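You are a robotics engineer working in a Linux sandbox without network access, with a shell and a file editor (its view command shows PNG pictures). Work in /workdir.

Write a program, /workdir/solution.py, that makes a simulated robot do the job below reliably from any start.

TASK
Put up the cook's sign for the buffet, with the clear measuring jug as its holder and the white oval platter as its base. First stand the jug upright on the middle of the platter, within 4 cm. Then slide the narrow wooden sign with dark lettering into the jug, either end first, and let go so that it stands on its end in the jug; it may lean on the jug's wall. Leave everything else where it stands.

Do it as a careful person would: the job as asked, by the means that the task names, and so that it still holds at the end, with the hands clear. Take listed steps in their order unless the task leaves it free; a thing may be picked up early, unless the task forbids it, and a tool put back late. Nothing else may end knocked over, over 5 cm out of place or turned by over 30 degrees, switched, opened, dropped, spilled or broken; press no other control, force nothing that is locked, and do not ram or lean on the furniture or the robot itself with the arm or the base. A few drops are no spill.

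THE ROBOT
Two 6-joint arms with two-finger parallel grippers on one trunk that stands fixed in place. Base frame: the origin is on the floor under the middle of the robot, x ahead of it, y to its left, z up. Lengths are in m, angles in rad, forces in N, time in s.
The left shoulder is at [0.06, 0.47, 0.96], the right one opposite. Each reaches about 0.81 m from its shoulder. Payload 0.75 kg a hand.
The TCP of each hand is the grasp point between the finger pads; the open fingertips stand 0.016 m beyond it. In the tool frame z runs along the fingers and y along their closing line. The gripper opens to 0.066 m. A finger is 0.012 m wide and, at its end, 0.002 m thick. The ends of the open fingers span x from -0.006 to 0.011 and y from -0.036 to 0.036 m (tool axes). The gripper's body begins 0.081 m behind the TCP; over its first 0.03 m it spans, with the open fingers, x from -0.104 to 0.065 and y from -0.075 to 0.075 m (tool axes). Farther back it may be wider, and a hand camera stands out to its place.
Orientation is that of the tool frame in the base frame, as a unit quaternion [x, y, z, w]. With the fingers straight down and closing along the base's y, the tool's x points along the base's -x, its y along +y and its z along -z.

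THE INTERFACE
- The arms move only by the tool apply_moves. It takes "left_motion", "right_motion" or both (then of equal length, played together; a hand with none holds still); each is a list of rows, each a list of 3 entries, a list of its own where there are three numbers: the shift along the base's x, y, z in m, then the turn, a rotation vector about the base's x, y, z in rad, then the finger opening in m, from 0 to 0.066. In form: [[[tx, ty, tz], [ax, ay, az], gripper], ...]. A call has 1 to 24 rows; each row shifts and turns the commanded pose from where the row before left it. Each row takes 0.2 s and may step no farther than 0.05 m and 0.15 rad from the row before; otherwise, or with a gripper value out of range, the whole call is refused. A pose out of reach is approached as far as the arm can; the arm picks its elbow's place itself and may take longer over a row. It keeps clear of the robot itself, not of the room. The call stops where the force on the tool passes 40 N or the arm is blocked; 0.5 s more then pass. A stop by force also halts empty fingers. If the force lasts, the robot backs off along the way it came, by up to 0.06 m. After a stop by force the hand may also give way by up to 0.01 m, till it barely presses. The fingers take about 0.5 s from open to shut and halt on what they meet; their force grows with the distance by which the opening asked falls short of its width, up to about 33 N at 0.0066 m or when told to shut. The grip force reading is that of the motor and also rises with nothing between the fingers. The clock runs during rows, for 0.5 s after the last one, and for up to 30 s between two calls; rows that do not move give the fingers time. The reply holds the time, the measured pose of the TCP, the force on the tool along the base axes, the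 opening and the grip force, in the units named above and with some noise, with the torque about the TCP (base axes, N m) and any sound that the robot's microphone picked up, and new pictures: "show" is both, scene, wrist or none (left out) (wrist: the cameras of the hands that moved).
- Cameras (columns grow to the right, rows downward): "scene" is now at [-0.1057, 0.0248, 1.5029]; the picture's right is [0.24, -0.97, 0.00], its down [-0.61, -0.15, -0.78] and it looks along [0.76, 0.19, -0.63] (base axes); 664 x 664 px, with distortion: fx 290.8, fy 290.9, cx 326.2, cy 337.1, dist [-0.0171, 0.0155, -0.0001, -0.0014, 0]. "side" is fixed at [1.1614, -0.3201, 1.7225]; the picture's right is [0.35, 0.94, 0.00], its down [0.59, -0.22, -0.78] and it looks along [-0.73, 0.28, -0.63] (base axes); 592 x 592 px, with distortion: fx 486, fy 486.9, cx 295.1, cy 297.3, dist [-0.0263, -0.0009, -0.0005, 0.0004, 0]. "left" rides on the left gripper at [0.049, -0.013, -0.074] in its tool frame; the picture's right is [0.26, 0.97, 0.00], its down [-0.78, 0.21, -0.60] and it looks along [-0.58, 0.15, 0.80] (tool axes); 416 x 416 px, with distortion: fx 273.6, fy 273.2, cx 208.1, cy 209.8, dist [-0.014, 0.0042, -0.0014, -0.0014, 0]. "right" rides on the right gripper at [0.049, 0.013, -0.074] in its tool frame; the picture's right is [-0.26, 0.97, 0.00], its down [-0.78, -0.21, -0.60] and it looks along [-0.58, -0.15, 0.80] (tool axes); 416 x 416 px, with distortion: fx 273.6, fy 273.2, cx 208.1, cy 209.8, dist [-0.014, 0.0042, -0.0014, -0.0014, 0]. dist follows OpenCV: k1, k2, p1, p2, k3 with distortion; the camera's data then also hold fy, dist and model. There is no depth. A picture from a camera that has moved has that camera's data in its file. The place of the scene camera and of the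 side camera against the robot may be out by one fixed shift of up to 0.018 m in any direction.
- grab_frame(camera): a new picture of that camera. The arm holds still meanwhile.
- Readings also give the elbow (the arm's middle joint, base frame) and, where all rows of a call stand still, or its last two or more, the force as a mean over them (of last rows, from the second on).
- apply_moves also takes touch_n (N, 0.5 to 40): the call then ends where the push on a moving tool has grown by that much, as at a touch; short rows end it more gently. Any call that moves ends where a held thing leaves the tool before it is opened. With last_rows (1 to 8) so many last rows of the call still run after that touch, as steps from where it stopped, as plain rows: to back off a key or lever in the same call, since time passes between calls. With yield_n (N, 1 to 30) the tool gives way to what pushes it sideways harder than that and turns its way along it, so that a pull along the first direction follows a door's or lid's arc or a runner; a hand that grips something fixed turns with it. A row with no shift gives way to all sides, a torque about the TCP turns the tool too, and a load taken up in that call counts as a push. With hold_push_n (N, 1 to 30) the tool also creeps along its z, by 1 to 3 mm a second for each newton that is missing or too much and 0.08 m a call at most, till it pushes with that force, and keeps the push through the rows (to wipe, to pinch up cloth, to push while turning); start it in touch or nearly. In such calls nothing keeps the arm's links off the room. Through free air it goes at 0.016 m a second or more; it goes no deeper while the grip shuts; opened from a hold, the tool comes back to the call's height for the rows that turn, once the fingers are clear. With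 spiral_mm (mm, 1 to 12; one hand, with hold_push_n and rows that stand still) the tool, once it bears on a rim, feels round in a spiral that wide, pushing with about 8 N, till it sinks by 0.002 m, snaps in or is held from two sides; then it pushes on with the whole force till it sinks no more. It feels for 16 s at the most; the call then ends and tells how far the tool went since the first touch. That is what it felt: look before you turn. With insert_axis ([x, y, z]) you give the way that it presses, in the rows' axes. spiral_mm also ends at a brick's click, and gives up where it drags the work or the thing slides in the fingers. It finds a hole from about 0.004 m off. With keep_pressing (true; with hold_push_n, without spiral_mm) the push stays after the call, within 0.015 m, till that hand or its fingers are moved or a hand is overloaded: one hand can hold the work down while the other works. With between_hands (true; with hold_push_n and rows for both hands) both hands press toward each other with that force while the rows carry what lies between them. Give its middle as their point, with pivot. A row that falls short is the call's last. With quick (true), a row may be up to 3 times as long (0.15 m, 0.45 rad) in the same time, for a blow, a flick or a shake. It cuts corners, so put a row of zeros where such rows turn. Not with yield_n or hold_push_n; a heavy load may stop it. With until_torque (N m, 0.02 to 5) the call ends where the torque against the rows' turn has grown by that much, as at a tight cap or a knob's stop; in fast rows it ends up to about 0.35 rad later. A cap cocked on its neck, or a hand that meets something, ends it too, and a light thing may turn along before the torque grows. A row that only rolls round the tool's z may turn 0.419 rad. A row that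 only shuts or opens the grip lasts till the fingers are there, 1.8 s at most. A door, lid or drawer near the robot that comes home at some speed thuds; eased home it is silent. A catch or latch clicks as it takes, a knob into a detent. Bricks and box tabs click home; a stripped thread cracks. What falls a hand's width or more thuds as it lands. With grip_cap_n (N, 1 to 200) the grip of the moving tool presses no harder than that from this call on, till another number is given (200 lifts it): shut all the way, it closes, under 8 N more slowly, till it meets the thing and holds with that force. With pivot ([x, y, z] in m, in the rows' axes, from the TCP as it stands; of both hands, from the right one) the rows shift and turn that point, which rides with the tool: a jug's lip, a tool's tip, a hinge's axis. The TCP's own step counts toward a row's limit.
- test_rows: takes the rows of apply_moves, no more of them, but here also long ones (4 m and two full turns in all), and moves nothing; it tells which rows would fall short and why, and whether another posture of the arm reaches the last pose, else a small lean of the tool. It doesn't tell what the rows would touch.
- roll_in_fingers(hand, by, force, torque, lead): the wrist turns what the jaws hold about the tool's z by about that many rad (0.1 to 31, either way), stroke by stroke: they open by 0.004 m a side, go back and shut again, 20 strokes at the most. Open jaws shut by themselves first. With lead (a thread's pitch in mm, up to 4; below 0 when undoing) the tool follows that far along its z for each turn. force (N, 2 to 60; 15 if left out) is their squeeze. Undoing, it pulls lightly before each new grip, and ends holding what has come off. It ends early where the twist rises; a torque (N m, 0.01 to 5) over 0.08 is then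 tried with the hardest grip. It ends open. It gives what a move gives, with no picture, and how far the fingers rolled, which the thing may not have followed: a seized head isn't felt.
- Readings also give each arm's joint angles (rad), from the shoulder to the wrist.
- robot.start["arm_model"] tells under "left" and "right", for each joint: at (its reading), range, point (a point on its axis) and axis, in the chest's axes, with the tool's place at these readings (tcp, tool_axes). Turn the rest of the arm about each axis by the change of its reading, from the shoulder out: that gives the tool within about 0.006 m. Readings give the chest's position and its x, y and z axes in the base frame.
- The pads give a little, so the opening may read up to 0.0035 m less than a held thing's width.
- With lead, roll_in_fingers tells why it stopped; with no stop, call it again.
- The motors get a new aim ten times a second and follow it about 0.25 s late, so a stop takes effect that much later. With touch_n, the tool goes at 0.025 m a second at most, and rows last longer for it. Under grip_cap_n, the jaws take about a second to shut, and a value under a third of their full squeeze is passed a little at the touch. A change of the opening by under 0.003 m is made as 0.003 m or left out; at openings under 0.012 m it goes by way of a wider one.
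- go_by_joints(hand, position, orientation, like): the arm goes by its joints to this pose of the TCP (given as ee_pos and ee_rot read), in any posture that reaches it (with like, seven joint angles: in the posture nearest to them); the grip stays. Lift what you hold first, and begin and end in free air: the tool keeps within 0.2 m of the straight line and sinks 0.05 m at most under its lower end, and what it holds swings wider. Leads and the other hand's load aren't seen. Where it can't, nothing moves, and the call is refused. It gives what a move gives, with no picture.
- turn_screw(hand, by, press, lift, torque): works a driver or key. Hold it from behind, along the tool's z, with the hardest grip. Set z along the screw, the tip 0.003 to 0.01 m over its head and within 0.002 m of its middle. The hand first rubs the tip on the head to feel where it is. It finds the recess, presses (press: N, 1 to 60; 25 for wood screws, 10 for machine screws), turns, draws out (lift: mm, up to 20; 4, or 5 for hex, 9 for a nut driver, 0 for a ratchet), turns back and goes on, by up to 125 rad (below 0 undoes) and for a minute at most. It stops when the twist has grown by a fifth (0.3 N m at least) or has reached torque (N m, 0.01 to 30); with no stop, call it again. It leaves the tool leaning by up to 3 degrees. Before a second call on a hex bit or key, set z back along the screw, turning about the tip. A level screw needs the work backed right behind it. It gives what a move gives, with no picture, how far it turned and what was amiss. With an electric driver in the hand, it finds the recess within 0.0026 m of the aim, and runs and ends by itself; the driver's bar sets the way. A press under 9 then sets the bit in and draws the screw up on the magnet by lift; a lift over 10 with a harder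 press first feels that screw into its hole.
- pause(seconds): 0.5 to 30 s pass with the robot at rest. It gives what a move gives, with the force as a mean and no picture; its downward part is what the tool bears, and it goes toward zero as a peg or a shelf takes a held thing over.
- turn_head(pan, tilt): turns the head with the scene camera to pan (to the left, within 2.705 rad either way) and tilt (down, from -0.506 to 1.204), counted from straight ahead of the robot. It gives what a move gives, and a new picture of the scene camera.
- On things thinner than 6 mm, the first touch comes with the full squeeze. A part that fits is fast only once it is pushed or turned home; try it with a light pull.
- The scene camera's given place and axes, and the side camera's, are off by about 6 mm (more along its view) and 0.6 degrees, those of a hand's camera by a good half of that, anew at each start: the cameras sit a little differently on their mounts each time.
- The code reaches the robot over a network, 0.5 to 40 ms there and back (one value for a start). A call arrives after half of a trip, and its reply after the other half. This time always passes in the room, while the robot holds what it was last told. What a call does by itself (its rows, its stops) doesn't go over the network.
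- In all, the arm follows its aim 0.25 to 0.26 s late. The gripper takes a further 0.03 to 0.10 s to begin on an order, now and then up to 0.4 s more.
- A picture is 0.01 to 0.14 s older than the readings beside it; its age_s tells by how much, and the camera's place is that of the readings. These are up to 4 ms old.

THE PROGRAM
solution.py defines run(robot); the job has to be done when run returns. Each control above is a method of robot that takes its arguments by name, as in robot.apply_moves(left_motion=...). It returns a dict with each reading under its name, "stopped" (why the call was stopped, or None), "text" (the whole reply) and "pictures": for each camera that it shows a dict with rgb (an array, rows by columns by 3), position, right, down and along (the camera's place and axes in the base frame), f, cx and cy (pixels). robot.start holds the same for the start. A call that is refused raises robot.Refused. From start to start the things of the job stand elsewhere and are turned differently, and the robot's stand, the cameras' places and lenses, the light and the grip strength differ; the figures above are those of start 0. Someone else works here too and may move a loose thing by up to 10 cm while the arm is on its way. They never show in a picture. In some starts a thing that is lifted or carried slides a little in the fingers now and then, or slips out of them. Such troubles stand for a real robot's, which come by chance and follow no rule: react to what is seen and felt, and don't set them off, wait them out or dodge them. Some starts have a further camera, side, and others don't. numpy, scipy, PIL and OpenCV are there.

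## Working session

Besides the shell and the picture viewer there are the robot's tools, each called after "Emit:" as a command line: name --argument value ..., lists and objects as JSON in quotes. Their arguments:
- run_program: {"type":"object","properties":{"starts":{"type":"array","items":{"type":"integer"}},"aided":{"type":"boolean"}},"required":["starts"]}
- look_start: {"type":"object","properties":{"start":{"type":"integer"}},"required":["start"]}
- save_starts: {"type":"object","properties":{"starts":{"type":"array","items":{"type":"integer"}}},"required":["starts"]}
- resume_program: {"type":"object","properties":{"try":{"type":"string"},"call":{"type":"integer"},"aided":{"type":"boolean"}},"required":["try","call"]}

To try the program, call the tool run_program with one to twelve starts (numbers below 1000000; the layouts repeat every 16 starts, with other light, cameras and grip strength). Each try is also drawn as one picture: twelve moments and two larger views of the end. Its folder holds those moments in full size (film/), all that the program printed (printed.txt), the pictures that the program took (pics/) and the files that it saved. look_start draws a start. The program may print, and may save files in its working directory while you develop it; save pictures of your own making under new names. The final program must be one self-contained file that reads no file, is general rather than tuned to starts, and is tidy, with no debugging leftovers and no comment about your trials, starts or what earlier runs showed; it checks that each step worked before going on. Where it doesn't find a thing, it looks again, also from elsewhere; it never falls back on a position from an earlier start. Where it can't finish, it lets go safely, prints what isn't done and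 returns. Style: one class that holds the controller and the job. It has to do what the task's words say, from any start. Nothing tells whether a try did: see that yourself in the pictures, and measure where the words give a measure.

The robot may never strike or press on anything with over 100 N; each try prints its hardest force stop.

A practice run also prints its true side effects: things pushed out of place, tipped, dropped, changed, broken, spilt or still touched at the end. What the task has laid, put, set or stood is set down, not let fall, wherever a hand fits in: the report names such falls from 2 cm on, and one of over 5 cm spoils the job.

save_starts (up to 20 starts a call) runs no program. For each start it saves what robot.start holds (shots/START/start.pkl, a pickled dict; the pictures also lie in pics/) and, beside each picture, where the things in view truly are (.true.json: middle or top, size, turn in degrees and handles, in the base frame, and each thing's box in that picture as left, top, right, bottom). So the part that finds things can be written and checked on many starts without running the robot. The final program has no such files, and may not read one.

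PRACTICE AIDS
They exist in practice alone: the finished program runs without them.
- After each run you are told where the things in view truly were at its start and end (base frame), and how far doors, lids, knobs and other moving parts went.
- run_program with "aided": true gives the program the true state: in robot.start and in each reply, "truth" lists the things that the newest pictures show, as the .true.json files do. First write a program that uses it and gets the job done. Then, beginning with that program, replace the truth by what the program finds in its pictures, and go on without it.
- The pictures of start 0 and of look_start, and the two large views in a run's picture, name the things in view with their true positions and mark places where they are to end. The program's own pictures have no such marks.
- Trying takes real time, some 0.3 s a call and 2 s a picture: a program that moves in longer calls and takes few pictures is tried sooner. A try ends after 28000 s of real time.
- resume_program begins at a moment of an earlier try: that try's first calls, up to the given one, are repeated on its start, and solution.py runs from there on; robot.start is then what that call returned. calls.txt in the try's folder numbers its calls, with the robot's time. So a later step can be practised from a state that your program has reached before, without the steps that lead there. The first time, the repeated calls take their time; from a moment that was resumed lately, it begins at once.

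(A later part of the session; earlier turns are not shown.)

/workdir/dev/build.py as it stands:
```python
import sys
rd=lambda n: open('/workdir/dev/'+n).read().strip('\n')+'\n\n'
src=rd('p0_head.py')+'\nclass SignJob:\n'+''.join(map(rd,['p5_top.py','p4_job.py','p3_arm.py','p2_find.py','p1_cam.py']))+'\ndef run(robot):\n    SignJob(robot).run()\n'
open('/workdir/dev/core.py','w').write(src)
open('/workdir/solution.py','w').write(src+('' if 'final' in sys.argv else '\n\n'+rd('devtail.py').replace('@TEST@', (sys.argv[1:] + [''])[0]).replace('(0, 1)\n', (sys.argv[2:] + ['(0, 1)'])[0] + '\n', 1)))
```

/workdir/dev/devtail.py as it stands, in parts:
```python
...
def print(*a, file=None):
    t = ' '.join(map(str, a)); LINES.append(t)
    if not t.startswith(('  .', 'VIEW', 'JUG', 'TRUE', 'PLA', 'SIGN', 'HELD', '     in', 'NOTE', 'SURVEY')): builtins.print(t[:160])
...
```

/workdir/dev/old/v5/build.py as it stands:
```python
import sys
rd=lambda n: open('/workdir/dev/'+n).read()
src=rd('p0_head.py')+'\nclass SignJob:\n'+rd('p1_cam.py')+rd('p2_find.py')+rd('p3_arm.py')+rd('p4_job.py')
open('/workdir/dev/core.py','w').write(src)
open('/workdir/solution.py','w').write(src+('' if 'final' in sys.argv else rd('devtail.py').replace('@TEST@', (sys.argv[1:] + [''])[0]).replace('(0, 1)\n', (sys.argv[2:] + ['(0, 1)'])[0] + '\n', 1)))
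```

View /workdir/dev/ends.png

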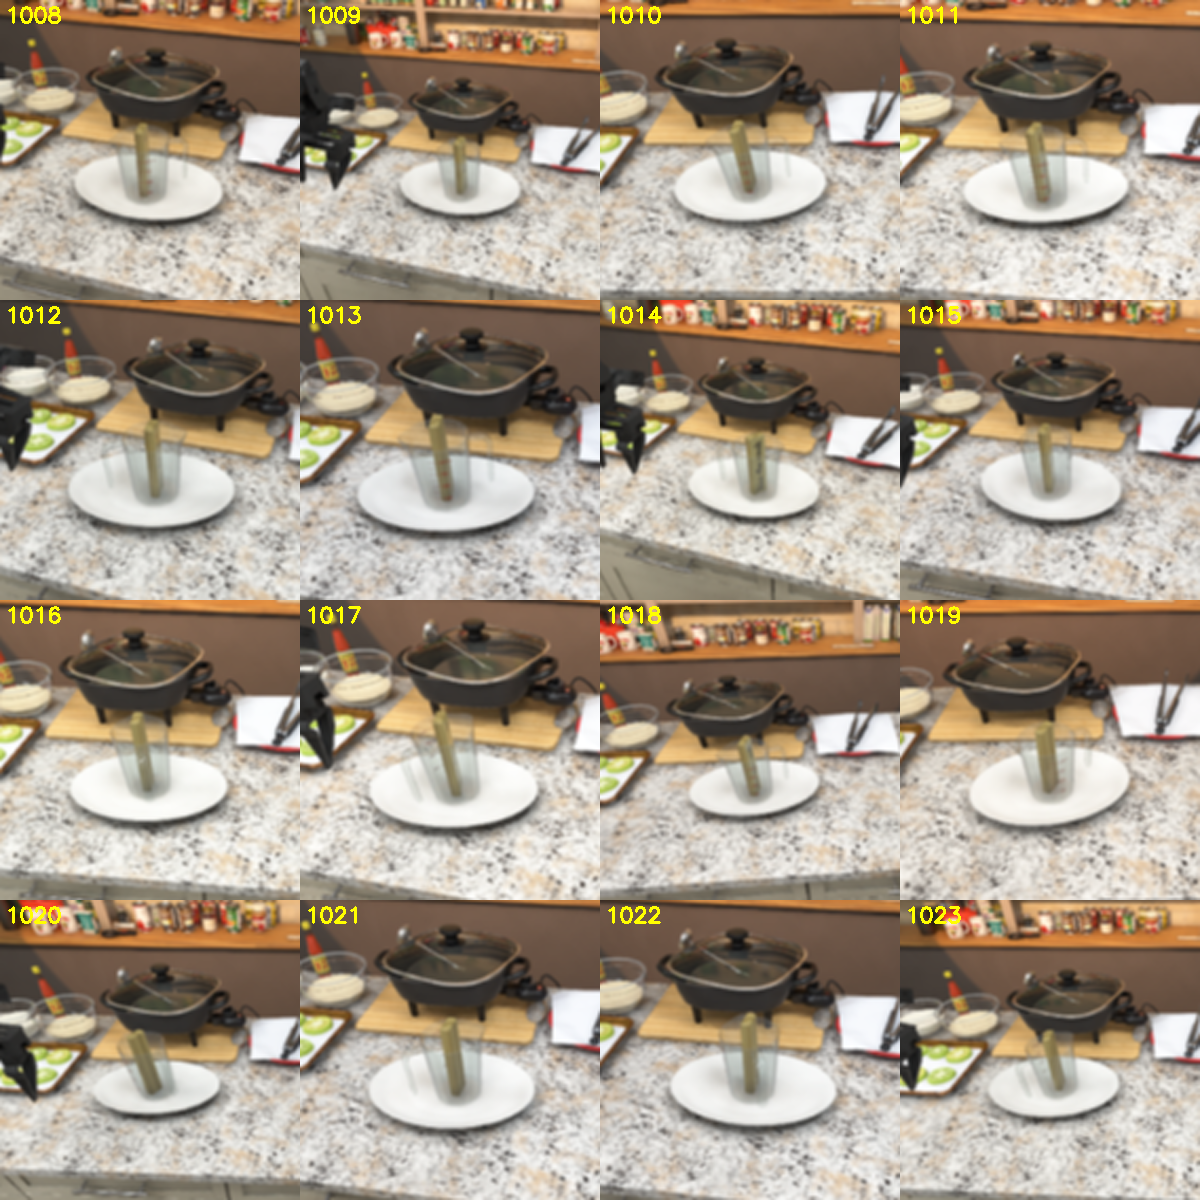

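Emit:
run_program --starts '[20480,20481,20482,20483,20484,20485,20486,20487,20488,20489,20490,20491]' --aided false

```text
start 20480: the program ran to its end; ended at 408 s after 286 calls; force stops 0; side effects: none; picture: runs/027_start20480/film.png
truly, at the start (base frame, m): measuring jug middle [0.527, -0.018, 0.982], turned -97.0 degrees; serving platter middle [0.62, 0.32, 0.924], turned -90.0 degrees; wooden sign middle [0.429, 0.228, 0.932], turned 113.0 degrees; dial middle [0.67, -0.41, 0.958], turned to 0.0 degrees (shut 0.0, open 355.0); kitchen timer middle [0.67, -0.41, 0.927], turned -105.0 degrees
truly, at the end (base frame, m): measuring jug middle [0.62, 0.308, 0.989], turned -82.0 degrees; serving platter middle [0.62, 0.32, 0.924], turned -90.0 degrees; wooden sign middle [0.613, 0.321, 1.005], turned -101.0 degrees; dial middle [0.67, -0.41, 0.958], turned to 0.0 degrees (shut 0.0, open 355.0); kitchen timer middle [0.67, -0.41, 0.927], turned -105.0 degrees
truly, parts that move: dial turns from 0 (shut) to 355 (open) degrees: 0 at the start, 0 to 0 on the way, 0 at the end; pan unit drawer slides from 0 (shut) to 495 (open) mm: 0 at the start, 0 to 0 on the way, 0 at the end; tongs lock ring slides from 0 (shut) to 13 (open) mm: -0 at the start, -0 to -0 on the way, -0 at the end; top linen unit drawer slides from 0 (shut) to 495 (open) mm: 0 at the start, 0 to 0 on the way, 0 at the end; ketchup bottle flip lid turns from 0 (shut) to 150 (open) degrees: -0 at the start, -0 to -0 on the way, -0 at the end; second linen unit drawer slides from 0 (shut) to 495 (open) mm: 0 at the start, 0 to 0 on the way, 0 at the end; heat dial turns from 0 (shut) to 220 (open) degrees: 40 at the start, 40 to 40 on the way, 40 at the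 end
Trouble: the jug has slid in the fingers
Trouble: the jug has slid in the fingers
Trouble: the jug has slid in the fingers
Done.

start 20481: the program ran to its end; ended at 112 s after 82 calls; force stops 0; side effects: none; picture: runs/027_start20481/film.png
truly, at the start (base frame, m): measuring jug middle [0.429, 0.027, 0.982], turned -16.0 degrees; serving platter middle [0.62, 0.32, 0.924], turned -90.0 degrees; wooden sign middle [0.389, 0.325, 0.932], turned 110.0 degrees; dial middle [0.67, -0.41, 0.958], turned to 0.0 degrees (shut 0.0, open 355.0); kitchen timer middle [0.67, -0.41, 0.927], turned -105.0 degrees
truly, at the end (base frame, m): measuring jug middle [0.633, 0.321, 0.989], turned 25.0 degrees; serving platter middle [0.62, 0.32, 0.924], turned -90.0 degrees; wooden sign middle [0.619, 0.315, 1.005], turned 26.0 degrees; dial middle [0.67, -0.41, 0.958], turned to 0.0 degrees (shut 0.0, open 355.0); kitchen timer middle [0.67, -0.41, 0.927], turned -105.0 degrees
truly, parts that move: dial turns from 0 (shut) to 355 (open) degrees: 0 at the start, 0 to 0 on the way, 0 at the end; top linen unit drawer slides from 0 (shut) to 495 (open) mm: 0 at the start, 0 to 0 on the way, 0 at the end; tongs lock ring slides from 0 (shut) to 13 (open) mm: -0 at the start, -0 to -0 on the way, -0 at the end; pan unit drawer slides from 0 (shut) to 495 (open) mm: 0 at the start, 0 to 0 on the way, 0 at the end; heat dial turns from 0 (shut) to 220 (open) degrees: 40 at the start, 40 to 40 on the way, 40 at the end
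Done.

start 20482: the program ran to its end; ended at 162 s after 112 calls; force stops 0; side effects: none; picture: runs/027_start20482/film.png
truly, at the start (base frame, m): measuring jug middle [0.535, -0.098, 0.982], turned -111.0 degrees; serving platter middle [0.52, 0.22, 0.924], turned -90.0 degrees; wooden sign middle [0.294, 0.249, 0.932], turned -118.0 degrees; dial middle [0.57, -0.51, 0.958], turned to 0.0 degrees (shut 0.0, open 355.0); kitchen timer middle [0.57, -0.51, 0.927], turned -105.0 degrees; sauce bowl middle [0.59, -0.3, 0.933], turned -90.0 degrees; sauce spoon middle [0.61, -0.4, 0.919], turned 3.0 degrees; green tomato slice middle [0.6, 0.659, 0.92], turned 98.0 degrees; pan unit drawer middle [0.506, 0.37, 0.786], slid to 0.0 (shut 0.0, open 0.495)
truly, at the end (base frame, m): measuring jug middle [0.526, 0.207, 0.989], turned -71.0 degrees; serving platter middle [0.52, 0.22, 0.924], turned -90.0 degrees; wooden sign middle [0.524, 0.224, 1.005], turned 125.0 degrees; dial middle [0.57, -0.51, 0.958], turned to 0.0 degrees (shut 0.0, open 355.0); kitchen timer middle [0.57, -0.51, 0.927], turned -105.0 degrees; sauce bowl middle [0.59, -0.3, 0.933], turned -90.0 degrees; sauce spoon middle [0.61, -0.4, 0.919], turned 3.0 degrees; green tomato slice middle [0.6, 0.659, 0.92], turned 98.0 degrees; pan unit drawer middle [0.506, 0.37, 0.786], slid to 0.0 (shut 0.0, open 0.495)
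truly, parts that move: dial turns from 0 (shut) to 355 (open) degrees: 0 at the start, 0 to 0 on the way, 0 at the end; pan unit drawer slides from 0 (shut) to 495 (open) mm: 0 at the start, 0 to 0 on the way, 0 at the end; ketchup bottle flip lid turns from 0 (shut) to 150 (open) degrees: -0 at the start, -0 to -0 on the way, -0 at the end; top linen unit drawer slides from 0 (shut) to 495 (open) mm: 0 at the start, 0 to 0 on the way, 0 at the end; tongs lock ring slides from 0 (shut) to 13 (open) mm: -0 at the start, -0 to -0 on the way, -0 at the end; heat dial turns from 0 (shut) to 220 (open) degrees: 40 at the start, 40 to 40 on the way, 40 at the end; second linen unit drawer slides from 0 (shut) to 495 (open) mm: 0 at the start, 0 to 0 on the way, 0 at the end
Done.

start 20483: the program ran to its end; ended at 220 s after 156 calls; force stops 0; side effects: none; picture: runs/027_start20483/film.png
truly, at the start (base frame, m): measuring jug middle [0.47, -0.159, 0.982], turned -131.0 degrees; serving platter middle [0.68, 0.285, 0.924], turned -86.0 degrees; wooden sign middle [0.448, 0.137, 0.932], turned 93.0 degrees
truly, at the end (base frame, m): measuring jug middle [0.658, 0.275, 0.989], turned -67.0 degrees; serving platter middle [0.68, 0.285, 0.924], turned -86.0 degrees; wooden sign middle [0.653, 0.288, 1.005], turned -67.0 degrees
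truly, parts that move: dial turns from 0 (shut) to 355 (open) degrees: 0 at the start, 0 to 0 on the way, 0 at the end; top linen unit drawer slides from 0 (shut) to 495 (open) mm: 0 at the start, 0 to 0 on the way, 0 at the end; tongs lock ring slides from 0 (shut) to 13 (open) mm: -0 at the start, -0 to -0 on the way, -0 at the end; pan unit drawer slides from 0 (shut) to 495 (open) mm: 0 at the start, 0 to 0 on the way, 0 at the end; second linen unit drawer slides from 0 (shut) to 495 (open) mm: 0 at the start, 0 to 0 on the way, 0 at the end; heat dial turns from 0 (shut) to 220 (open) degrees: 40 at the start, 40 to 40 on the way, 40 at the end
Trouble: the jug has slid in the fingers
Done.

start 20484: the program ran to its end; ended at 158 s after 116 calls; force stops 0; side effects: none; picture: runs/027_start20484/film.png
truly, at the start (base frame, m): measuring jug middle [0.55, -0.008, 0.982], turned 66.0 degrees; serving platter middle [0.551, 0.352, 0.924], turned 100.0 degrees; wooden sign middle [0.359, 0.186, 0.932], turned 89.0 degrees; dial middle [0.62, -0.46, 0.958], turned to 0.0 degrees (shut 0.0, open 355.0); kitchen timer middle [0.62, -0.46, 0.927], turned -105.0 degrees
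truly, at the end (base frame, m): measuring jug middle [0.555, 0.353, 0.989], turned 112.0 degrees; serving platter middle [0.551, 0.352, 0.924], turned 100.0 degrees; wooden sign middle [0.556, 0.335, 1.005], turned 140.0 degrees; dial middle [0.62, -0.46, 0.958], turned to 0.0 degrees (shut 0.0, open 355.0); kitchen timer middle [0.62, -0.46, 0.927], turned -105.0 degrees
truly, parts that move: dial turns from 0 (shut) to 355 (open) degrees: 0 at the start, 0 to 0 on the way, 0 at the end; ketchup bottle flip lid turns from 0 (shut) to 150 (open) degrees: -0 at the start, -0 to -0 on the way, -0 at the end; top linen unit drawer slides from 0 (shut) to 495 (open) mm: 0 at the start, 0 to 0 on the way, 0 at the end; tongs lock ring slides from 0 (shut) to 13 (open) mm: -0 at the start, -0 to -0 on the way, -0 at the end; heat dial turns from 0 (shut) to 220 (open) degrees: 40 at the start, 40 to 40 on the way, 40 at the end; second linen unit drawer slides from 0 (shut) to 495 (open) mm: 0 at the start, 0 to 0 on the way, 0 at the end; pan unit drawer slides from 0 (shut) to 495 (open) mm: 0 at the start, 0 to 0 on the way, 0 at the end
Done.

start 20485: the program ran to its end; ended at 159 s after 115 calls; force stops 0; side effects: none; picture: runs/027_start20485/film.png
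truly, at the start (base frame, m): measuring jug middle [0.406, -0.117, 0.982], turned -117.0 degrees; serving platter middle [0.578, 0.336, 0.924], turned 97.0 degrees; wooden sign middle [0.358, 0.196, 0.932], turned -62.0 degrees; dial middle [0.62, -0.46, 0.958], turned to 0.0 degrees (shut 0.0, open 355.0); kitchen timer middle [0.62, -0.46, 0.927], turned -105.0 degrees
truly, at the end (base frame, m): measuring jug middle [0.593, 0.327, 0.989], turned -57.0 degrees; serving platter middle [0.578, 0.336, 0.924], turned 97.0 degrees; wooden sign middle [0.583, 0.337, 1.005], turned 114.0 degrees; dial middle [0.62, -0.46, 0.958], turned to 0.0 degrees (shut 0.0, open 355.0); kitchen timer middle [0.62, -0.46, 0.927], turned -105.0 degrees
truly, parts that move: dial turns from 0 (shut) to 355 (open) degrees: 0 at the start, 0 to 0 on the way, 0 at the end; top linen unit drawer slides from 0 (shut) to 495 (open) mm: 0 at the start, 0 to 0 on the way, 0 at the end; tongs lock ring slides from 0 (shut) to 13 (open) mm: -0 at the start, -0 to -0 on the way, -0 at the end; second linen unit drawer slides from 0 (shut) to 495 (open) mm: 0 at the start, 0 to 0 on the way, 0 at the end; pan unit drawer slides from 0 (shut) to 495 (open) mm: 0 at the start, 0 to 0 on the way, 0 at the end; heat dial turns from 0 (shut) to 220 (open) degrees: 40 at the start, 40 to 40 on the way, 40 at the end
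Done.

start 20486: the program ran to its end; ended at 189 s after 131 calls; force stops 0; side effects: none; picture: runs/027_start20486/film.png
truly, at the start (base frame, m): measuring jug middle [0.452, -0.03, 0.982], turned 45.0 degrees; serving platter middle [0.579, 0.335, 0.924], turned 94.0 degrees; wooden sign middle [0.377, 0.349, 0.932], turned -117.0 degrees; dial middle [0.67, -0.36, 0.958], turned to 0.0 degrees (shut 0.0, open 355.0); kitchen timer middle [0.67, -0.36, 0.927], turned -105.0 degrees
truly, at the end (base frame, m): measuring jug middle [0.584, 0.341, 0.989], turned 106.0 degrees; serving platter middle [0.579, 0.335, 0.924], turned 94.0 degrees; wooden sign middle [0.586, 0.332, 1.005], turned -32.0 degrees; dial middle [0.67, -0.36, 0.958], turned to 0.0 degrees (shut 0.0, open 355.0)
truly, parts that move: dial turns from 0 (shut) to 355 (open) degrees: 0 at the start, 0 to 0 on the way, 0 at the end; top linen unit drawer slides from 0 (shut) to 495 (open) mm: 0 at the start, 0 to 0 on the way, 0 at the end; tongs lock ring slides from 0 (shut) to 13 (open) mm: -0 at the start, -0 to -0 on the way, -0 at the end; pan unit drawer slides from 0 (shut) to 495 (open) mm: 0 at the start, 0 to 0 on the way, 0 at the end; heat dial turns from 0 (shut) to 220 (open) degrees: 40 at the start, 40 to 40 on the way, 40 at the end
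Done.

start 20487: the program ran to its end; ended at 148 s after 106 calls; force stops 0; side effects: none; picture: runs/027_start20487/film.png
truly, at the start (base frame, m): measuring jug middle [0.574, 0.002, 0.982], turned 42.0 degrees; serving platter middle [0.604, 0.323, 0.924], turned 81.0 degrees; wooden sign middle [0.381, 0.374, 0.932], turned 81.0 degrees; dial middle [0.67, -0.41, 0.958], turned to 0.0 degrees (shut 0.0, open 355.0); kitchen timer middle [0.67, -0.41, 0.927], turned -105.0 degrees
truly, at the end (base frame, m): measuring jug middle [0.613, 0.33, 0.989], turned 43.0 degrees; serving platter middle [0.604, 0.323, 0.924], turned 81.0 degrees; wooden sign middle [0.602, 0.32, 1.005], turned 41.0 degrees; dial middle [0.67, -0.41, 0.958], turned to 0.0 degrees (shut 0.0, open 355.0); kitchen timer middle [0.67, -0.41, 0.927], turned -105.0 degrees
truly, parts that move: dial turns from 0 (shut) to 355 (open) degrees: 0 at the start, 0 to 0 on the way, 0 at the end; ketchup bottle flip lid turns from 0 (shut) to 150 (open) degrees: -0 at the start, -0 to -0 on the way, -0 at the end; top linen unit drawer slides from 0 (shut) to 495 (open) mm: 0 at the start, 0 to 0 on the way, 0 at the end; tongs lock ring slides from 0 (shut) to 13 (open) mm: -0 at the start, -0 to -0 on the way, -0 at the end; pan unit drawer slides from 0 (shut) to 495 (open) mm: 0 at the start, 0 to 0 on the way, 0 at the end; heat dial turns from 0 (shut) to 220 (open) degrees: 40 at the start, 40 to 40 on the way, 40 at the end; second linen unit drawer slides from 0 (shut) to 495 (open) mm: 0 at the start, 0 to 0 on the way, 0 at the end
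Done.

start 20488: the program ran to its end; ended at 167 s after 122 calls; force stops 0; side effects: none; picture: runs/027_start20488/film.png
truly, at the start (base frame, m): measuring jug middle [0.44, -0.118, 0.982], turned 127.0 degrees; serving platter middle [0.596, 0.267, 0.924], turned 92.0 degrees; wooden sign middle [0.388, 0.214, 0.932], turned -56.0 degrees; dial middle [0.67, -0.46, 0.958], turned to 0.0 degrees (shut 0.0, open 355.0); kitchen timer middle [0.67, -0.46, 0.927], turned -105.0 degrees
truly, at the end (base frame, m): measuring jug middle [0.601, 0.267, 0.989], turned -156.0 degrees; serving platter middle [0.596, 0.267, 0.924], turned 92.0 degrees; wooden sign middle [0.613, 0.273, 1.005], turned 24.0 degrees; dial middle [0.67, -0.46, 0.958], turned to 0.0 degrees (shut 0.0, open 355.0); kitchen timer middle [0.67, -0.46, 0.927], turned -105.0 degrees
truly, parts that move: dial turns from 0 (shut) to 355 (open) degrees: 0 at the start, 0 to 0 on the way, 0 at the end; top linen unit drawer slides from 0 (shut) to 495 (open) mm: 0 at the start, 0 to 0 on the way, 0 at the end; second linen unit drawer slides from 0 (shut) to 495 (open) mm: 0 at the start, 0 to 0 on the way, 0 at the end; tongs lock ring slides from 0 (shut) to 13 (open) mm: -0 at the start, -0 to -0 on the way, -0 at the end; pan unit drawer slides from 0 (shut) to 495 (open) mm: 0 at the start, 0 to 0 on the way, 0 at the end; heat dial turns from 0 (shut) to 220 (open) degrees: 40 at the start, 40 to 40 on the way, 40 at the end
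Trouble: the jug is no longer where it was
Done.

start 20489: the program ran to its end; ended at 155 s after 114 calls; force stops 0; side effects: none; picture: runs/027_start20489/film.png
truly, at the start (base frame, m): measuring jug middle [0.423, -0.077, 0.982], turned 123.0 degrees; serving platter middle [0.546, 0.401, 0.924], turned 95.0 degrees; wooden sign middle [0.36, 0.297, 0.932], turned 101.0 degrees; dial middle [0.62, -0.36, 0.958], turned to 0.0 degrees (shut 0.0, open 355.0); kitchen timer middle [0.62, -0.36, 0.927], turned -105.0 degrees
truly, at the end (base frame, m): measuring jug middle [0.549, 0.405, 0.989], turned 134.0 degrees; serving platter middle [0.546, 0.401, 0.924], turned 95.0 degrees; wooden sign middle [0.56, 0.395, 1.005], turned 129.0 degrees; dial middle [0.62, -0.36, 0.958], turned to 0.0 degrees (shut 0.0, open 355.0); kitchen timer middle [0.62, -0.36, 0.927], turned -105.0 degrees
truly, parts that move: dial turns from 0 (shut) to 355 (open) degrees: 0 at the start, 0 to 0 on the way, 0 at the end; ketchup bottle flip lid turns from 0 (shut) to 150 (open) degrees: -0 at the start, -0 to -0 on the way, -0 at the end; top linen unit drawer slides from 0 (shut) to 495 (open) mm: 0 at the start, 0 to 0 on the way, 0 at the end; second linen unit drawer slides from 0 (shut) to 495 (open) mm: 0 at the start, 0 to 0 on the way, 0 at the end; tongs lock ring slides from 0 (shut) to 13 (open) mm: -0 at the start, -0 to -0 on the way, -0 at the end; pan unit drawer slides from 0 (shut) to 495 (open) mm: 0 at the start, 0 to 0 on the way, 0 at the end; heat dial turns from 0 (shut) to 220 (open) degrees: 40 at the start, 40 to 40 on the way, 40 at the end
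Done.

start 20490: the program ran to its end; ended at 231 s after 160 calls; force stops 0; side effects: none; picture: runs/027_start20490/film.png
truly, at the start (base frame, m): measuring jug middle [0.422, -0.227, 0.982], turned -121.0 degrees; serving platter middle [0.639, 0.208, 0.924], turned -91.0 degrees; wooden sign middle [0.475, 0.119, 0.932], turned 84.0 degrees; dial middle [0.67, -0.51, 0.958], turned to 0.0 degrees (shut 0.0, open 355.0); kitchen timer middle [0.67, -0.51, 0.927], turned -105.0 degrees
truly, at the end (base frame, m): measuring jug middle [0.638, 0.202, 0.989], turned -65.0 degrees; serving platter middle [0.639, 0.208, 0.924], turned -91.0 degrees; wooden sign middle [0.632, 0.214, 1.005], turned -68.0 degrees; dial middle [0.67, -0.51, 0.958], turned to 0.0 degrees (shut 0.0, open 355.0); kitchen timer middle [0.67, -0.51, 0.927], turned -105.0 degrees
truly, parts that move: dial turns from 0 (shut) to 355 (open) degrees: 0 at the start, 0 to 0 on the way, 0 at the end; top linen unit drawer slides from 0 (shut) to 495 (open) mm: 0 at the start, 0 to 0 on the way, 0 at the end; second linen unit drawer slides from 0 (shut) to 495 (open) mm: 0 at the start, 0 to 0 on the way, 0 at the end; pan unit drawer slides from 0 (shut) to 495 (open) mm: 0 at the start, 0 to 0 on the way, 0 at the end; tongs lock ring slides from 0 (shut) to 13 (open) mm: -0 at the start, -0 to -0 on the way, -0 at the end; heat dial turns from 0 (shut) to 220 (open) degrees: 40 at the start, 40 to 40 on the way, 40 at the end
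Done.

start 20491: the program ran to its end; ended at 195 s after 133 calls; force stops 0; side effects: none; picture: runs/027_start20491/film.png
truly, at the start (base frame, m): measuring jug middle [0.488, -0.233, 0.982], turned -117.0 degrees; serving platter middle [0.513, 0.105, 0.924], turned -80.0 degrees; wooden sign middle [0.268, 0.156, 0.932], turned -84.0 degrees; dial middle [0.57, -0.61, 0.958], turned to 0.0 degrees (shut 0.0, open 355.0); sauce bowl middle [0.59, -0.4, 0.933], turned -90.0 degrees; kitchen timer middle [0.57, -0.61, 0.927], turned -105.0 degrees; green tomato slice middle [0.6, 0.559, 0.92], turned 98.0 degrees; green tomato slice middle [0.593, 0.644, 0.92], turned 145.0 degrees; sauce spoon middle [0.61, -0.5, 0.919], turned 3.0 degrees; top linen unit drawer middle [0.505, -0.334, 0.78], slid to 0.0 (shut 0.0, open 0.495)
truly, at the end (base frame, m): measuring jug middle [0.493, 0.085, 0.989], turned -124.0 degrees; serving platter middle [0.513, 0.105, 0.924], turned -80.0 degrees; wooden sign middle [0.503, 0.1, 1.005], turned 55.0 degrees; dial middle [0.57, -0.61, 0.958], turned to 0.0 degrees (shut 0.0, open 355.0); sauce bowl middle [0.59, -0.4, 0.933], turned -90.0 degrees; kitchen timer middle [0.57, -0.61, 0.927], turned -105.0 degrees; green tomato slice middle [0.6, 0.559, 0.92], turned 98.0 degrees; green tomato slice middle [0.593, 0.644, 0.92], turned 145.0 degrees; sauce spoon middle [0.61, -0.5, 0.919], turned 3.0 degrees
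truly, parts that move: dial turns from 0 (shut) to 355 (open) degrees: 0 at the start, 0 to 0 on the way, 0 at the end; top linen unit drawer slides from 0 (shut) to 495 (open) mm: 0 at the start, 0 to 0 on the way, 0 at the end; ketchup bottle flip lid turns from 0 (shut) to 150 (open) degrees: -0 at the start, -0 to -0 on the way, -0 at the end; tongs lock ring slides from 0 (shut) to 13 (open) mm: -0 at the start, -0 to -0 on the way, -0 at the end; second linen unit drawer slides from 0 (shut) to 495 (open) mm: 0 at the start, 0 to 0 on the way, 0 at the end; heat dial turns from 0 (shut) to 220 (open) degrees: 40 at the start, 40 to 40 on the way, 40 at the end; pan unit drawer slides from 0 (shut) to 495 (open) mm: 0 at the start, 0 to 0 on the way, 0 at the end
Done.
```

```bash
cd /workdir && head -c 600 runs/027_start20480/calls.txt; echo; wc -l runs/027_start20480/calls.txt; grep -n "hold_push" runs/027_start20480/calls.txt | cut -c1-140 | head -30
```

```text
1 1.4 s grab_frame
2 4.1 s go_by_joints
3 5.8 s go_by_joints
4 5.8 s grab_frame
5 7.6 s go_by_joints
6 7.6 s grab_frame
7 11.8 s go_by_joints
8 13.3 s go_by_joints
9 15.0 s go_by_joints
10 16.6 s go_by_joints
11 16.6 s grab_frame
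12 18.6 s apply_moves
13 18.6 s grab_frame
14 20.2 s apply_moves
15 20.9 s apply_moves
16 22.6 s apply_moves
17 23.6 s apply_moves
18 25.7 s apply_moves
19 25.7 s grab_frame
20 25.8 s grab_frame
21 27.6 s apply_moves
22 30.1 s apply_moves
23 32.7 s apply_moves
24 34.2 s apply_moves
25 36.3 s apply_moves
26 38.0 s go_by_joints
27 39.7 s go_by_joints
28 41.2 s apply_mov
286 runs/027_start20480/calls.txt
```

View /workdir/runs/027_start20480/film.png

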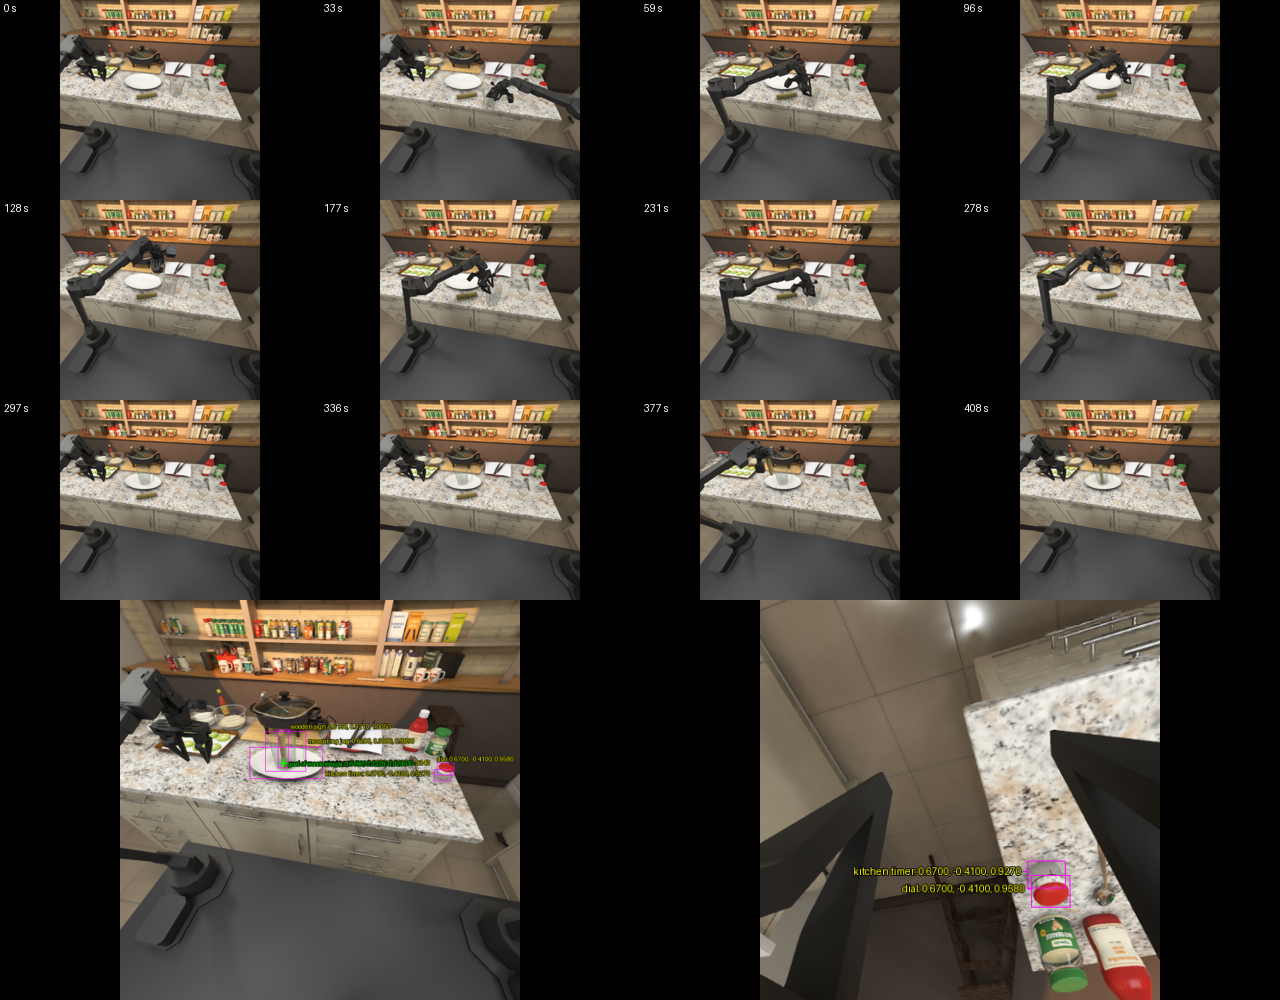

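```bash
cd /workdir && cp solution.py dev/old/v6/final_28of28.py && python3 dev/build.py && cat dev/show.sh && cat dev/t35.py
```

```text
#!/bin/bash
# show.sh RUN PATTERN BEFORE AFTER
grep -v '^VIEW\|^JUG\|  . key\|^PLATTER' runs/$1/full.txt | sed -E 's/ q=\[[^]]*\]//; s/ +/ /g; s/jug (\[[^]]*\]) yaw=(\S+) tilt=(\S+) z=\S+/J\1\2\/\3/; s/sign (\[[^]]*\]) yaw=(\S+) tilt=(\S+) z=(\S+)/S\1\2\/\3 z\4/' | cut -c1-175 | grep -m${5:-1} -B$3 -A$4 -- "$2"
import pickle,sys,glob,re,numpy as np
for run in sorted(sum((glob.glob(f'runs/{a}*') for a in sys.argv[1:]),[])):
    L=open(run+'/full.txt').read().split('\n'); out=[]; miss=None
    for l in L:
        m=re.search(r'miss \[(.*)\]',l)
        if m: miss=float(m[1].split()[2])
        if l.startswith('CHOSE'): out.append('|'+l[6]+l.split()[-1][:2])
        m=re.search(r'TRUE (fingers 0.000\S+|carried) .*jug \[.*?\] yaw=\S+ tilt=(\S+) z=(\S+)',l)
        if m and not(m[1]!='carried' and float(m[1].split('>')[1])>0.012): out.append((f"g{miss:+.0f}" if m[1]!='carried' else f"{(float(m[3])-.91)*1000:.0f}/{m[2]}({miss:+.0f})"))
    print(run[5:],*out)
```

Emit:
run_program --starts '[20480,20483,20491]' --aided true

```text
start 20480: the program ran to its end; ended at 190 s after 132 calls; force stops 0; side effects: none; picture: runs/028_start20480/film.png
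truly, at the start (base frame, m): measuring jug middle [0.527, -0.018, 0.982], turned -97.0 degrees; serving platter middle [0.62, 0.32, 0.924], turned -90.0 degrees; wooden sign middle [0.429, 0.228, 0.932], turned 113.0 degrees; dial middle [0.67, -0.41, 0.958], turned to 0.0 degrees (shut 0.0, open 355.0); kitchen timer middle [0.67, -0.41, 0.927], turned -105.0 degrees
truly, at the end (base frame, m): measuring jug middle [0.626, 0.305, 0.989], turned -71.0 degrees; serving platter middle [0.62, 0.32, 0.924], turned -90.0 degrees; wooden sign middle [0.62, 0.32, 1.005], turned -77.0 degrees; dial middle [0.67, -0.41, 0.958], turned to 0.0 degrees (shut 0.0, open 355.0); kitchen timer middle [0.67, -0.41, 0.927], turned -105.0 degrees
truly, parts that move: dial turns from 0 (shut) to 355 (open) degrees: 0 at the start, 0 to 0 on the way, 0 at the end; pan unit drawer slides from 0 (shut) to 495 (open) mm: 0 at the start, 0 to 0 on the way, 0 at the end; tongs lock ring slides from 0 (shut) to 13 (open) mm: -0 at the start, -0 to -0 on the way, -0 at the end; top linen unit drawer slides from 0 (shut) to 495 (open) mm: 0 at the start, 0 to 0 on the way, 0 at the end; ketchup bottle flip lid turns from 0 (shut) to 150 (open) degrees: -0 at the start, -0 to -0 on the way, -0 at the end; heat dial turns from 0 (shut) to 220 (open) degrees: 40 at the start, 40 to 40 on the way, 40 at the end
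CHOSE right [0.4  0.02 0.91] 40
Trouble: the jug is no longer where it was
CHOSE left [0.616 0.32  0.916] 31
LAY BACK
Done.
cpu 42.564432497

start 20483: the program ran to its end; ended at 160 s after 117 calls; force stops 0; side effects: none; picture: runs/028_start20483/film.png
truly, at the start (base frame, m): measuring jug middle [0.47, -0.159, 0.982], turned -131.0 degrees; serving platter middle [0.68, 0.285, 0.924], turned -86.0 degrees; wooden sign middle [0.448, 0.137, 0.932], turned 93.0 degrees
truly, at the end (base frame, m): measuring jug middle [0.663, 0.272, 0.989], turned -71.0 degrees; serving platter middle [0.68, 0.285, 0.924], turned -86.0 degrees; wooden sign middle [0.661, 0.287, 1.005], turned -59.0 degrees
truly, parts that move: dial turns from 0 (shut) to 355 (open) degrees: 0 at the start, 0 to 0 on the way, 0 at the end; top linen unit drawer slides from 0 (shut) to 495 (open) mm: 0 at the start, 0 to 0 on the way, 0 at the end; tongs lock ring slides from 0 (shut) to 13 (open) mm: -0 at the start, -0 to -0 on the way, -0 at the end; pan unit drawer slides from 0 (shut) to 495 (open) mm: 0 at the start, 0 to 0 on the way, 0 at the end; heat dial turns from 0 (shut) to 220 (open) degrees: 40 at the start, 40 to 40 on the way, 40 at the end
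CHOSE right [ 0.46 -0.04  0.91] 27
CHOSE left [0.666 0.28  0.916] 35
Done.
cpu 29.141196093

start 20491: the program ran to its end; ended at 186 s after 127 calls; force stops 0; side effects: none; picture: runs/028_start20491/film.png
truly, at the start (base frame, m): measuring jug middle [0.488, -0.233, 0.982], turned -117.0 degrees; serving platter middle [0.513, 0.105, 0.924], turned -80.0 degrees; wooden sign middle [0.268, 0.156, 0.932], turned -84.0 degrees; dial middle [0.57, -0.61, 0.958], turned to 0.0 degrees (shut 0.0, open 355.0); sauce bowl middle [0.59, -0.4, 0.933], turned -90.0 degrees; kitchen timer middle [0.57, -0.61, 0.927], turned -105.0 degrees; green tomato slice middle [0.6, 0.559, 0.92], turned 98.0 degrees; green tomato slice middle [0.593, 0.644, 0.92], turned 145.0 degrees; sauce spoon middle [0.61, -0.5, 0.919], turned 3.0 degrees; top linen unit drawer middle [0.505, -0.334, 0.78], slid to 0.0 (shut 0.0, open 0.495)
truly, at the end (base frame, m): measuring jug middle [0.517, 0.088, 0.989], turned -70.0 degrees; serving platter middle [0.513, 0.105, 0.924], turned -80.0 degrees; wooden sign middle [0.512, 0.105, 1.005], turned 118.0 degrees; dial middle [0.57, -0.61, 0.958], turned to 0.0 degrees (shut 0.0, open 355.0); sauce bowl middle [0.59, -0.4, 0.933], turned -90.0 degrees; kitchen timer middle [0.57, -0.61, 0.927], turned -105.0 degrees; green tomato slice middle [0.6, 0.559, 0.92], turned 98.0 degrees; green tomato slice middle [0.593, 0.644, 0.92], turned 145.0 degrees; sauce spoon middle [0.61, -0.5, 0.919], turned 3.0 degrees
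truly, parts that move: dial turns from 0 (shut) to 355 (open) degrees: 0 at the start, 0 to 0 on the way, 0 at the end; top linen unit drawer slides from 0 (shut) to 495 (open) mm: 0 at the start, 0 to 0 on the way, 0 at the end; ketchup bottle flip lid turns from 0 (shut) to 150 (open) degrees: -0 at the start, -0 to -0 on the way, -0 at the end; tongs lock ring slides from 0 (shut) to 13 (open) mm: -0 at the start, -0 to -0 on the way, -0 at the end; second linen unit drawer slides from 0 (shut) to 495 (open) mm: 0 at the start, 0 to 0 on the way, 0 at the end; pan unit drawer slides from 0 (shut) to 495 (open) mm: 0 at the start, 0 to 0 on the way, 0 at the end; heat dial turns from 0 (shut) to 220 (open) degrees: 40 at the start, 40 to 40 on the way, 40 at the end
CHOSE right [ 0.35 -0.02  0.91] 27
CHOSE left [0.512 0.108 0.916] 27
Trouble: the jug is no longer where it was
CHOSE left [0.512 0.108 0.916] 31
Done.
cpu 35.21054438
```

```bash
cd /workdir && awk '{printf "%s:%s%s ", $1, substr($4,1,2), ($1%10==0?"("$2"s)":"")}' runs/027_start20480/calls.txt | cut -c1-2600; echo; ls runs/027_start20480/pics | tr '\n' ' ' | cut -c1-1500 | sed 's/[0-9]*_[a-z]*\.json //g'; echo; cat runs/027_start20480/pics/$(ls runs/027_start20480/pics | grep json | sed -n 12p) | head -c 700
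```

```text
1:gr 2:go 3:go 4:gr 5:go 6:gr 7:go 8:go 9:go 10:go(16.6s) 11:gr 12:ap 13:gr 14:ap 15:ap 16:ap 17:ap 18:ap 19:gr 20:gr(25.8s) 21:ap 22:ap 23:ap 24:ap 25:ap 26:go 27:go 28:ap 29:gr 30:go(43.9s) 31:go 32:gr 33:go 34:gr 35:go 36:go 37:go 38:go 39:go 40:gr(56.7s) 41:ap 42:gr 43:ap 44:ap 45:ap 46:ap 47:gr 48:gr 49:ap 50:ap(69.2s) 51:ap 52:ap 53:ap 54:go 55:go 56:ap 57:gr 58:go 59:go 60:gr(83.1s) 61:go 62:gr 63:go 64:go 65:go 66:go 67:go 68:gr 69:ap 70:gr(96.2s) 71:ap 72:ap 73:ap 74:ap 75:ap 76:ap 77:ap 78:ap 79:ap 80:ap(112.3s) 81:go 82:go 83:ap 84:gr 85:go 86:go 87:gr 88:go 89:gr 90:go(127.9s) 91:go 92:go 93:go 94:gr 95:ap 96:ap 97:gr 98:ap 99:ap 100:ap(139.7s) 101:ap 102:ap 103:gr 104:gr 105:ap 106:ap 107:ap 108:ap 109:ap 110:go(155.4s) 111:go 112:ap 113:gr 114:go 115:go 116:gr 117:go 118:gr 119:go 120:go(171.2s) 121:go 122:go 123:gr 124:ap 125:ap 126:gr 127:ap 128:ap 129:ap 130:ap(182.2s) 131:ap 132:gr 133:gr 134:ap 135:ap 136:ap 137:ap 138:ap 139:ap 140:ap(198.8s) 141:go 142:go 143:ap 144:gr 145:go 146:go 147:gr 148:go 149:gr 150:go(212.7s) 151:gr 152:go 153:go 154:go 155:go 156:gr 157:ap 158:gr 159:ap 160:ap(226.3s) 161:ap 162:ap 163:ap 164:ap 165:gr 166:gr 167:ap 168:ap 169:ap 170:ap(239.7s) 171:go 172:go 173:ap 174:gr 175:go 176:go 177:gr 178:go 179:gr 180:go(255.2s) 181:go 182:go 183:go 184:gr 185:ap 186:gr 187:ap 188:ap 189:ap 190:ap(269.1s) 191:gr 192:gr 193:ap 194:ap 195:ap 196:ap 197:gr 198:gr 199:ap 200:ap(276.4s) 201:ap 202:ap 203:gr 204:gr 205:ap 206:ap 207:ap 208:gr 209:gr 210:ap(282.0s) 211:ap 212:ap 213:ap 214:ap 215:go 216:go 217:ap 218:gr 219:go 220:go(301.9s) 221:gr 222:go 223:gr 224:go 225:go 226:go 227:go 228:gr 229:ap 230:gr(315.4s) 231:ap 232:ap 233:ap 234:ap 235:gr 236:gr 237:ap 238:ap 239:ap 240:ap(330.3s) 241:go 242:go 243:ap 244:gr 245:go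 246:go 247:gr 248:go 249:gr 250:go(346.9s) 251:gr 252:go 253:ap 254:gr 255:ap 256:gr 257:ap 258:ap 259:ap 260:gr(365.4s) 261:gr 262:ap 263:ap 264:ap 265:gr 266:gr 267:ap 268:gr 269:gr 270:gr(379.9s) 271:ap 272:ap 273:ap 274:ap 275:go 276:go 277:go 278:ap 279:gr 280:go(398.6s) 281:go 282:gr 283:go 284:gr 285:go 286:go 

000_left.png 000_right.png 000_scene.png 000_side.png 001_scene.png 004_left.png 007_left.png 013_right.png 016_scene.png 023_scene.png 024_right.png 035_scene.png 038_left.png 041_left.png 048_left.png 051_scene.png 057_scene.png 058_left.png 069_scene.png 072_left.png 075_left.png 082_left.png 085_scene.png 102_scene.png 105_left.png 107_left.png 113_left.png 117_scene.png 124_scene.png 125_left.png 135_scene.png 138_left.png 140_left.png 146_left.png 149_scene.png 155_scene.png 156_left.png 168_scene.png 171_left.png 173_left.png 175_left.png 181_left.png 183_scene.png 190_scene.png 191_left.png 200_scene.png 203_left.png 205_left.png 211_left.png 213_scene.png 218_scene.png 219_left.png 224_scene.png 225_l

{"position": [-0.114, 0.0175, 1.4869], "right": [0.1849, -0.9827, 0.0], "down": [-0.7321, -0.1378, -0.6671], "along": [0.6556, 0.1234, -0.745], "f": 318.2, "cx": 326.2, "cy": 337.1, "fy": 318.4, "dist": [-0.0171, 0.0155, -0.0001, -0.0014, 0], "model": "radial", "age_s": 0.042}
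```

```bash
cd /workdir && cat > solution.py <<'EOF'
def run(robot):
    s = robot.start
    print('open', s['left_opening'], 'pos', s['left_ee_pos'], 'rot', s['left_ee_rot'], 'F', s['left_contact_force'])
    r = robot.grab_frame(camera='scene')
    for o in r['truth']:
        if o['name'] == 'measuring jug':
            print(o['centre'], o['yaw'], o['tilt'], o['foot_top_z'])
EOF
sed -n '43,53p;71,80p' runs/027_start20480/calls.txt | tr '\n' ';'
```

```text
43 60.4 s apply_moves;44 62.1 s apply_moves;45 63.2 s apply_moves;46 65.5 s apply_moves;47 65.6 s grab_frame;48 65.6 s grab_frame;49 66.6 s apply_moves;50 69.2 s apply_moves;51 70.7 s apply_moves;52 72.0 s apply_moves;53 73.3 s apply_moves;71 98.0 s apply_moves;72 98.8 s apply_moves;73 99.5 s apply_moves;74 101.2 s apply_moves;75 103.2 s apply_moves;76 105.2 s apply_moves;77 107.7 s apply_moves;78 109.6 s apply_moves;79 111.0 s apply_moves;80 112.3 s apply_moves;
```

Emit:
resume_program --try "027_start20480" --call 44 --aided true

```text
start 20480: the program ran to its end; ended at 62 s after 1 calls; force stops 0; side effects: measuring jug is still touched; picture: runs/029_start20480/film.png
truly, at the start (base frame, m): measuring jug middle [0.527, -0.018, 0.982], turned -97.0 degrees; serving platter middle [0.62, 0.32, 0.924], turned -90.0 degrees; wooden sign middle [0.429, 0.228, 0.932], turned 113.0 degrees; dial middle [0.67, -0.41, 0.958], turned to 0.0 degrees (shut 0.0, open 355.0); kitchen timer middle [0.67, -0.41, 0.927], turned -105.0 degrees
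truly, at the end (base frame, m): measuring jug middle [0.4, 0.014, 0.984], turned -89.0 degrees; serving platter middle [0.62, 0.32, 0.924], turned -90.0 degrees; wooden sign middle [0.429, 0.228, 0.932], turned 113.0 degrees; top linen unit drawer middle [0.605, -0.134, 0.78], slid to 0.0 (shut 0.0, open 0.495); sauce bowl middle [0.69, -0.2, 0.933], turned -90.0 degrees; dial middle [0.67, -0.41, 0.958], turned to 0.0 degrees (shut 0.0, open 355.0); kitchen timer middle [0.67, -0.41, 0.927], turned -105.0 degrees
truly, parts that move: dial turns from 0 (shut) to 355 (open) degrees: 0 at the start, 0 to 0 on the way, 0 at the end; pan unit drawer slides from 0 (shut) to 495 (open) mm: 0 at the start, 0 to 0 on the way, 0 at the end; tongs lock ring slides from 0 (shut) to 13 (open) mm: -0 at the start, -0 to -0 on the way, -0 at the end; top linen unit drawer slides from 0 (shut) to 495 (open) mm: 0 at the start, 0 to 0 on the way, 0 at the end; ketchup bottle flip lid turns from 0 (shut) to 150 (open) degrees: -0 at the start, -0 to -0 on the way, -0 at the end; second linen unit drawer slides from 0 (shut) to 495 (open) mm: 0 at the start, 0 to 0 on the way, 0 at the end
open 0.0073 pos [0.3496, 0.0144, 1.0148] rot [0.736, -0.64, 0.175, 0.138] F [-3.1, 3.8, 1.6]
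[0.4, 0.014, 0.984] -89.0 2 [0.909, 1.059]
```

Emit:
resume_program --try "027_start20480" --call 49 --aided true

```text
start 20480: the program ran to its end; ended at 67 s after 1 calls; force stops 0; side effects: measuring jug is still touched; picture: runs/030_start20480/film.png
truly, at the start (base frame, m): measuring jug middle [0.527, -0.018, 0.982], turned -97.0 degrees; serving platter middle [0.62, 0.32, 0.924], turned -90.0 degrees; wooden sign middle [0.429, 0.228, 0.932], turned 113.0 degrees; dial middle [0.67, -0.41, 0.958], turned to 0.0 degrees (shut 0.0, open 355.0); kitchen timer middle [0.67, -0.41, 0.927], turned -105.0 degrees
truly, at the end (base frame, m): measuring jug middle [0.529, 0.072, 1.014], turned -81.0 degrees; serving platter middle [0.62, 0.32, 0.924], turned -90.0 degrees; wooden sign middle [0.429, 0.228, 0.932], turned 113.0 degrees; top linen unit drawer middle [0.605, -0.134, 0.78], slid to 0.0 (shut 0.0, open 0.495); sauce bowl middle [0.69, -0.2, 0.933], turned -90.0 degrees; tongs lock ring middle [0.823, 0.026, 0.929], slid to -0.0 (shut 0.0, open 0.013); dial middle [0.67, -0.41, 0.958], turned to 0.0 degrees (shut 0.0, open 355.0); kitchen timer middle [0.67, -0.41, 0.927], turned -105.0 degrees
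truly, parts that move: dial turns from 0 (shut) to 355 (open) degrees: 0 at the start, 0 to 0 on the way, 0 at the end; top linen unit drawer slides from 0 (shut) to 495 (open) mm: 0 at the start, 0 to 0 on the way, 0 at the end; tongs lock ring slides from 0 (shut) to 13 (open) mm: -0 at the start, -0 to -0 on the way, -0 at the end
open 0.005 pos [0.4775, 0.0712, 1.0483] rot [0.802, -0.554, 0.191, 0.117] F [0.5, -1.8, -9.4]
[0.529, 0.072, 1.014] -81.0 10 [0.927, 1.101]
```

Emit:
resume_program --try "027_start20480" --call 75 --aided true

```text
start 20480: the program ran to its end; ended at 104 s after 1 calls; force stops 0; side effects: measuring jug is still touched; picture: runs/031_start20480/film.png
truly, at the start (base frame, m): measuring jug middle [0.527, -0.018, 0.982], turned -97.0 degrees; serving platter middle [0.62, 0.32, 0.924], turned -90.0 degrees; wooden sign middle [0.429, 0.228, 0.932], turned 113.0 degrees; dial middle [0.67, -0.41, 0.958], turned to 0.0 degrees (shut 0.0, open 355.0); kitchen timer middle [0.67, -0.41, 0.927], turned -105.0 degrees
truly, at the end (base frame, m): measuring jug middle [0.526, 0.046, 1.029], turned -92.0 degrees; serving platter middle [0.62, 0.32, 0.924], turned -90.0 degrees; wooden sign middle [0.429, 0.228, 0.932], turned 113.0 degrees; sauce bowl middle [0.69, -0.2, 0.933], turned -90.0 degrees; top linen unit drawer middle [0.605, -0.134, 0.78], slid to 0.0 (shut 0.0, open 0.495); tongs lock ring middle [0.823, 0.026, 0.929], slid to -0.0 (shut 0.0, open 0.013); dial middle [0.67, -0.41, 0.958], turned to 0.0 degrees (shut 0.0, open 355.0); kitchen timer middle [0.67, -0.41, 0.927], turned -105.0 degrees
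truly, parts that move: dial turns from 0 (shut) to 355 (open) degrees: 0 at the start, 0 to 0 on the way, 0 at the end; top linen unit drawer slides from 0 (shut) to 495 (open) mm: 0 at the start, 0 to 0 on the way, 0 at the end; tongs lock ring slides from 0 (shut) to 13 (open) mm: -0 at the start, -0 to -0 on the way, -0 at the end; pan unit drawer slides from 0 (shut) to 495 (open) mm: 0 at the start, 0 to 0 on the way, 0 at the end; second linen unit drawer slides from 0 (shut) to 495 (open) mm: 0 at the start, 0 to 0 on the way, 0 at the end
open 0.0056 pos [0.4782, 0.0391, 1.0688] rot [0.792, -0.556, 0.213, 0.136] F [-20.5, 18.1, -13.2]
[0.526, 0.046, 1.029] -92.0 4 [0.95, 1.108]
```

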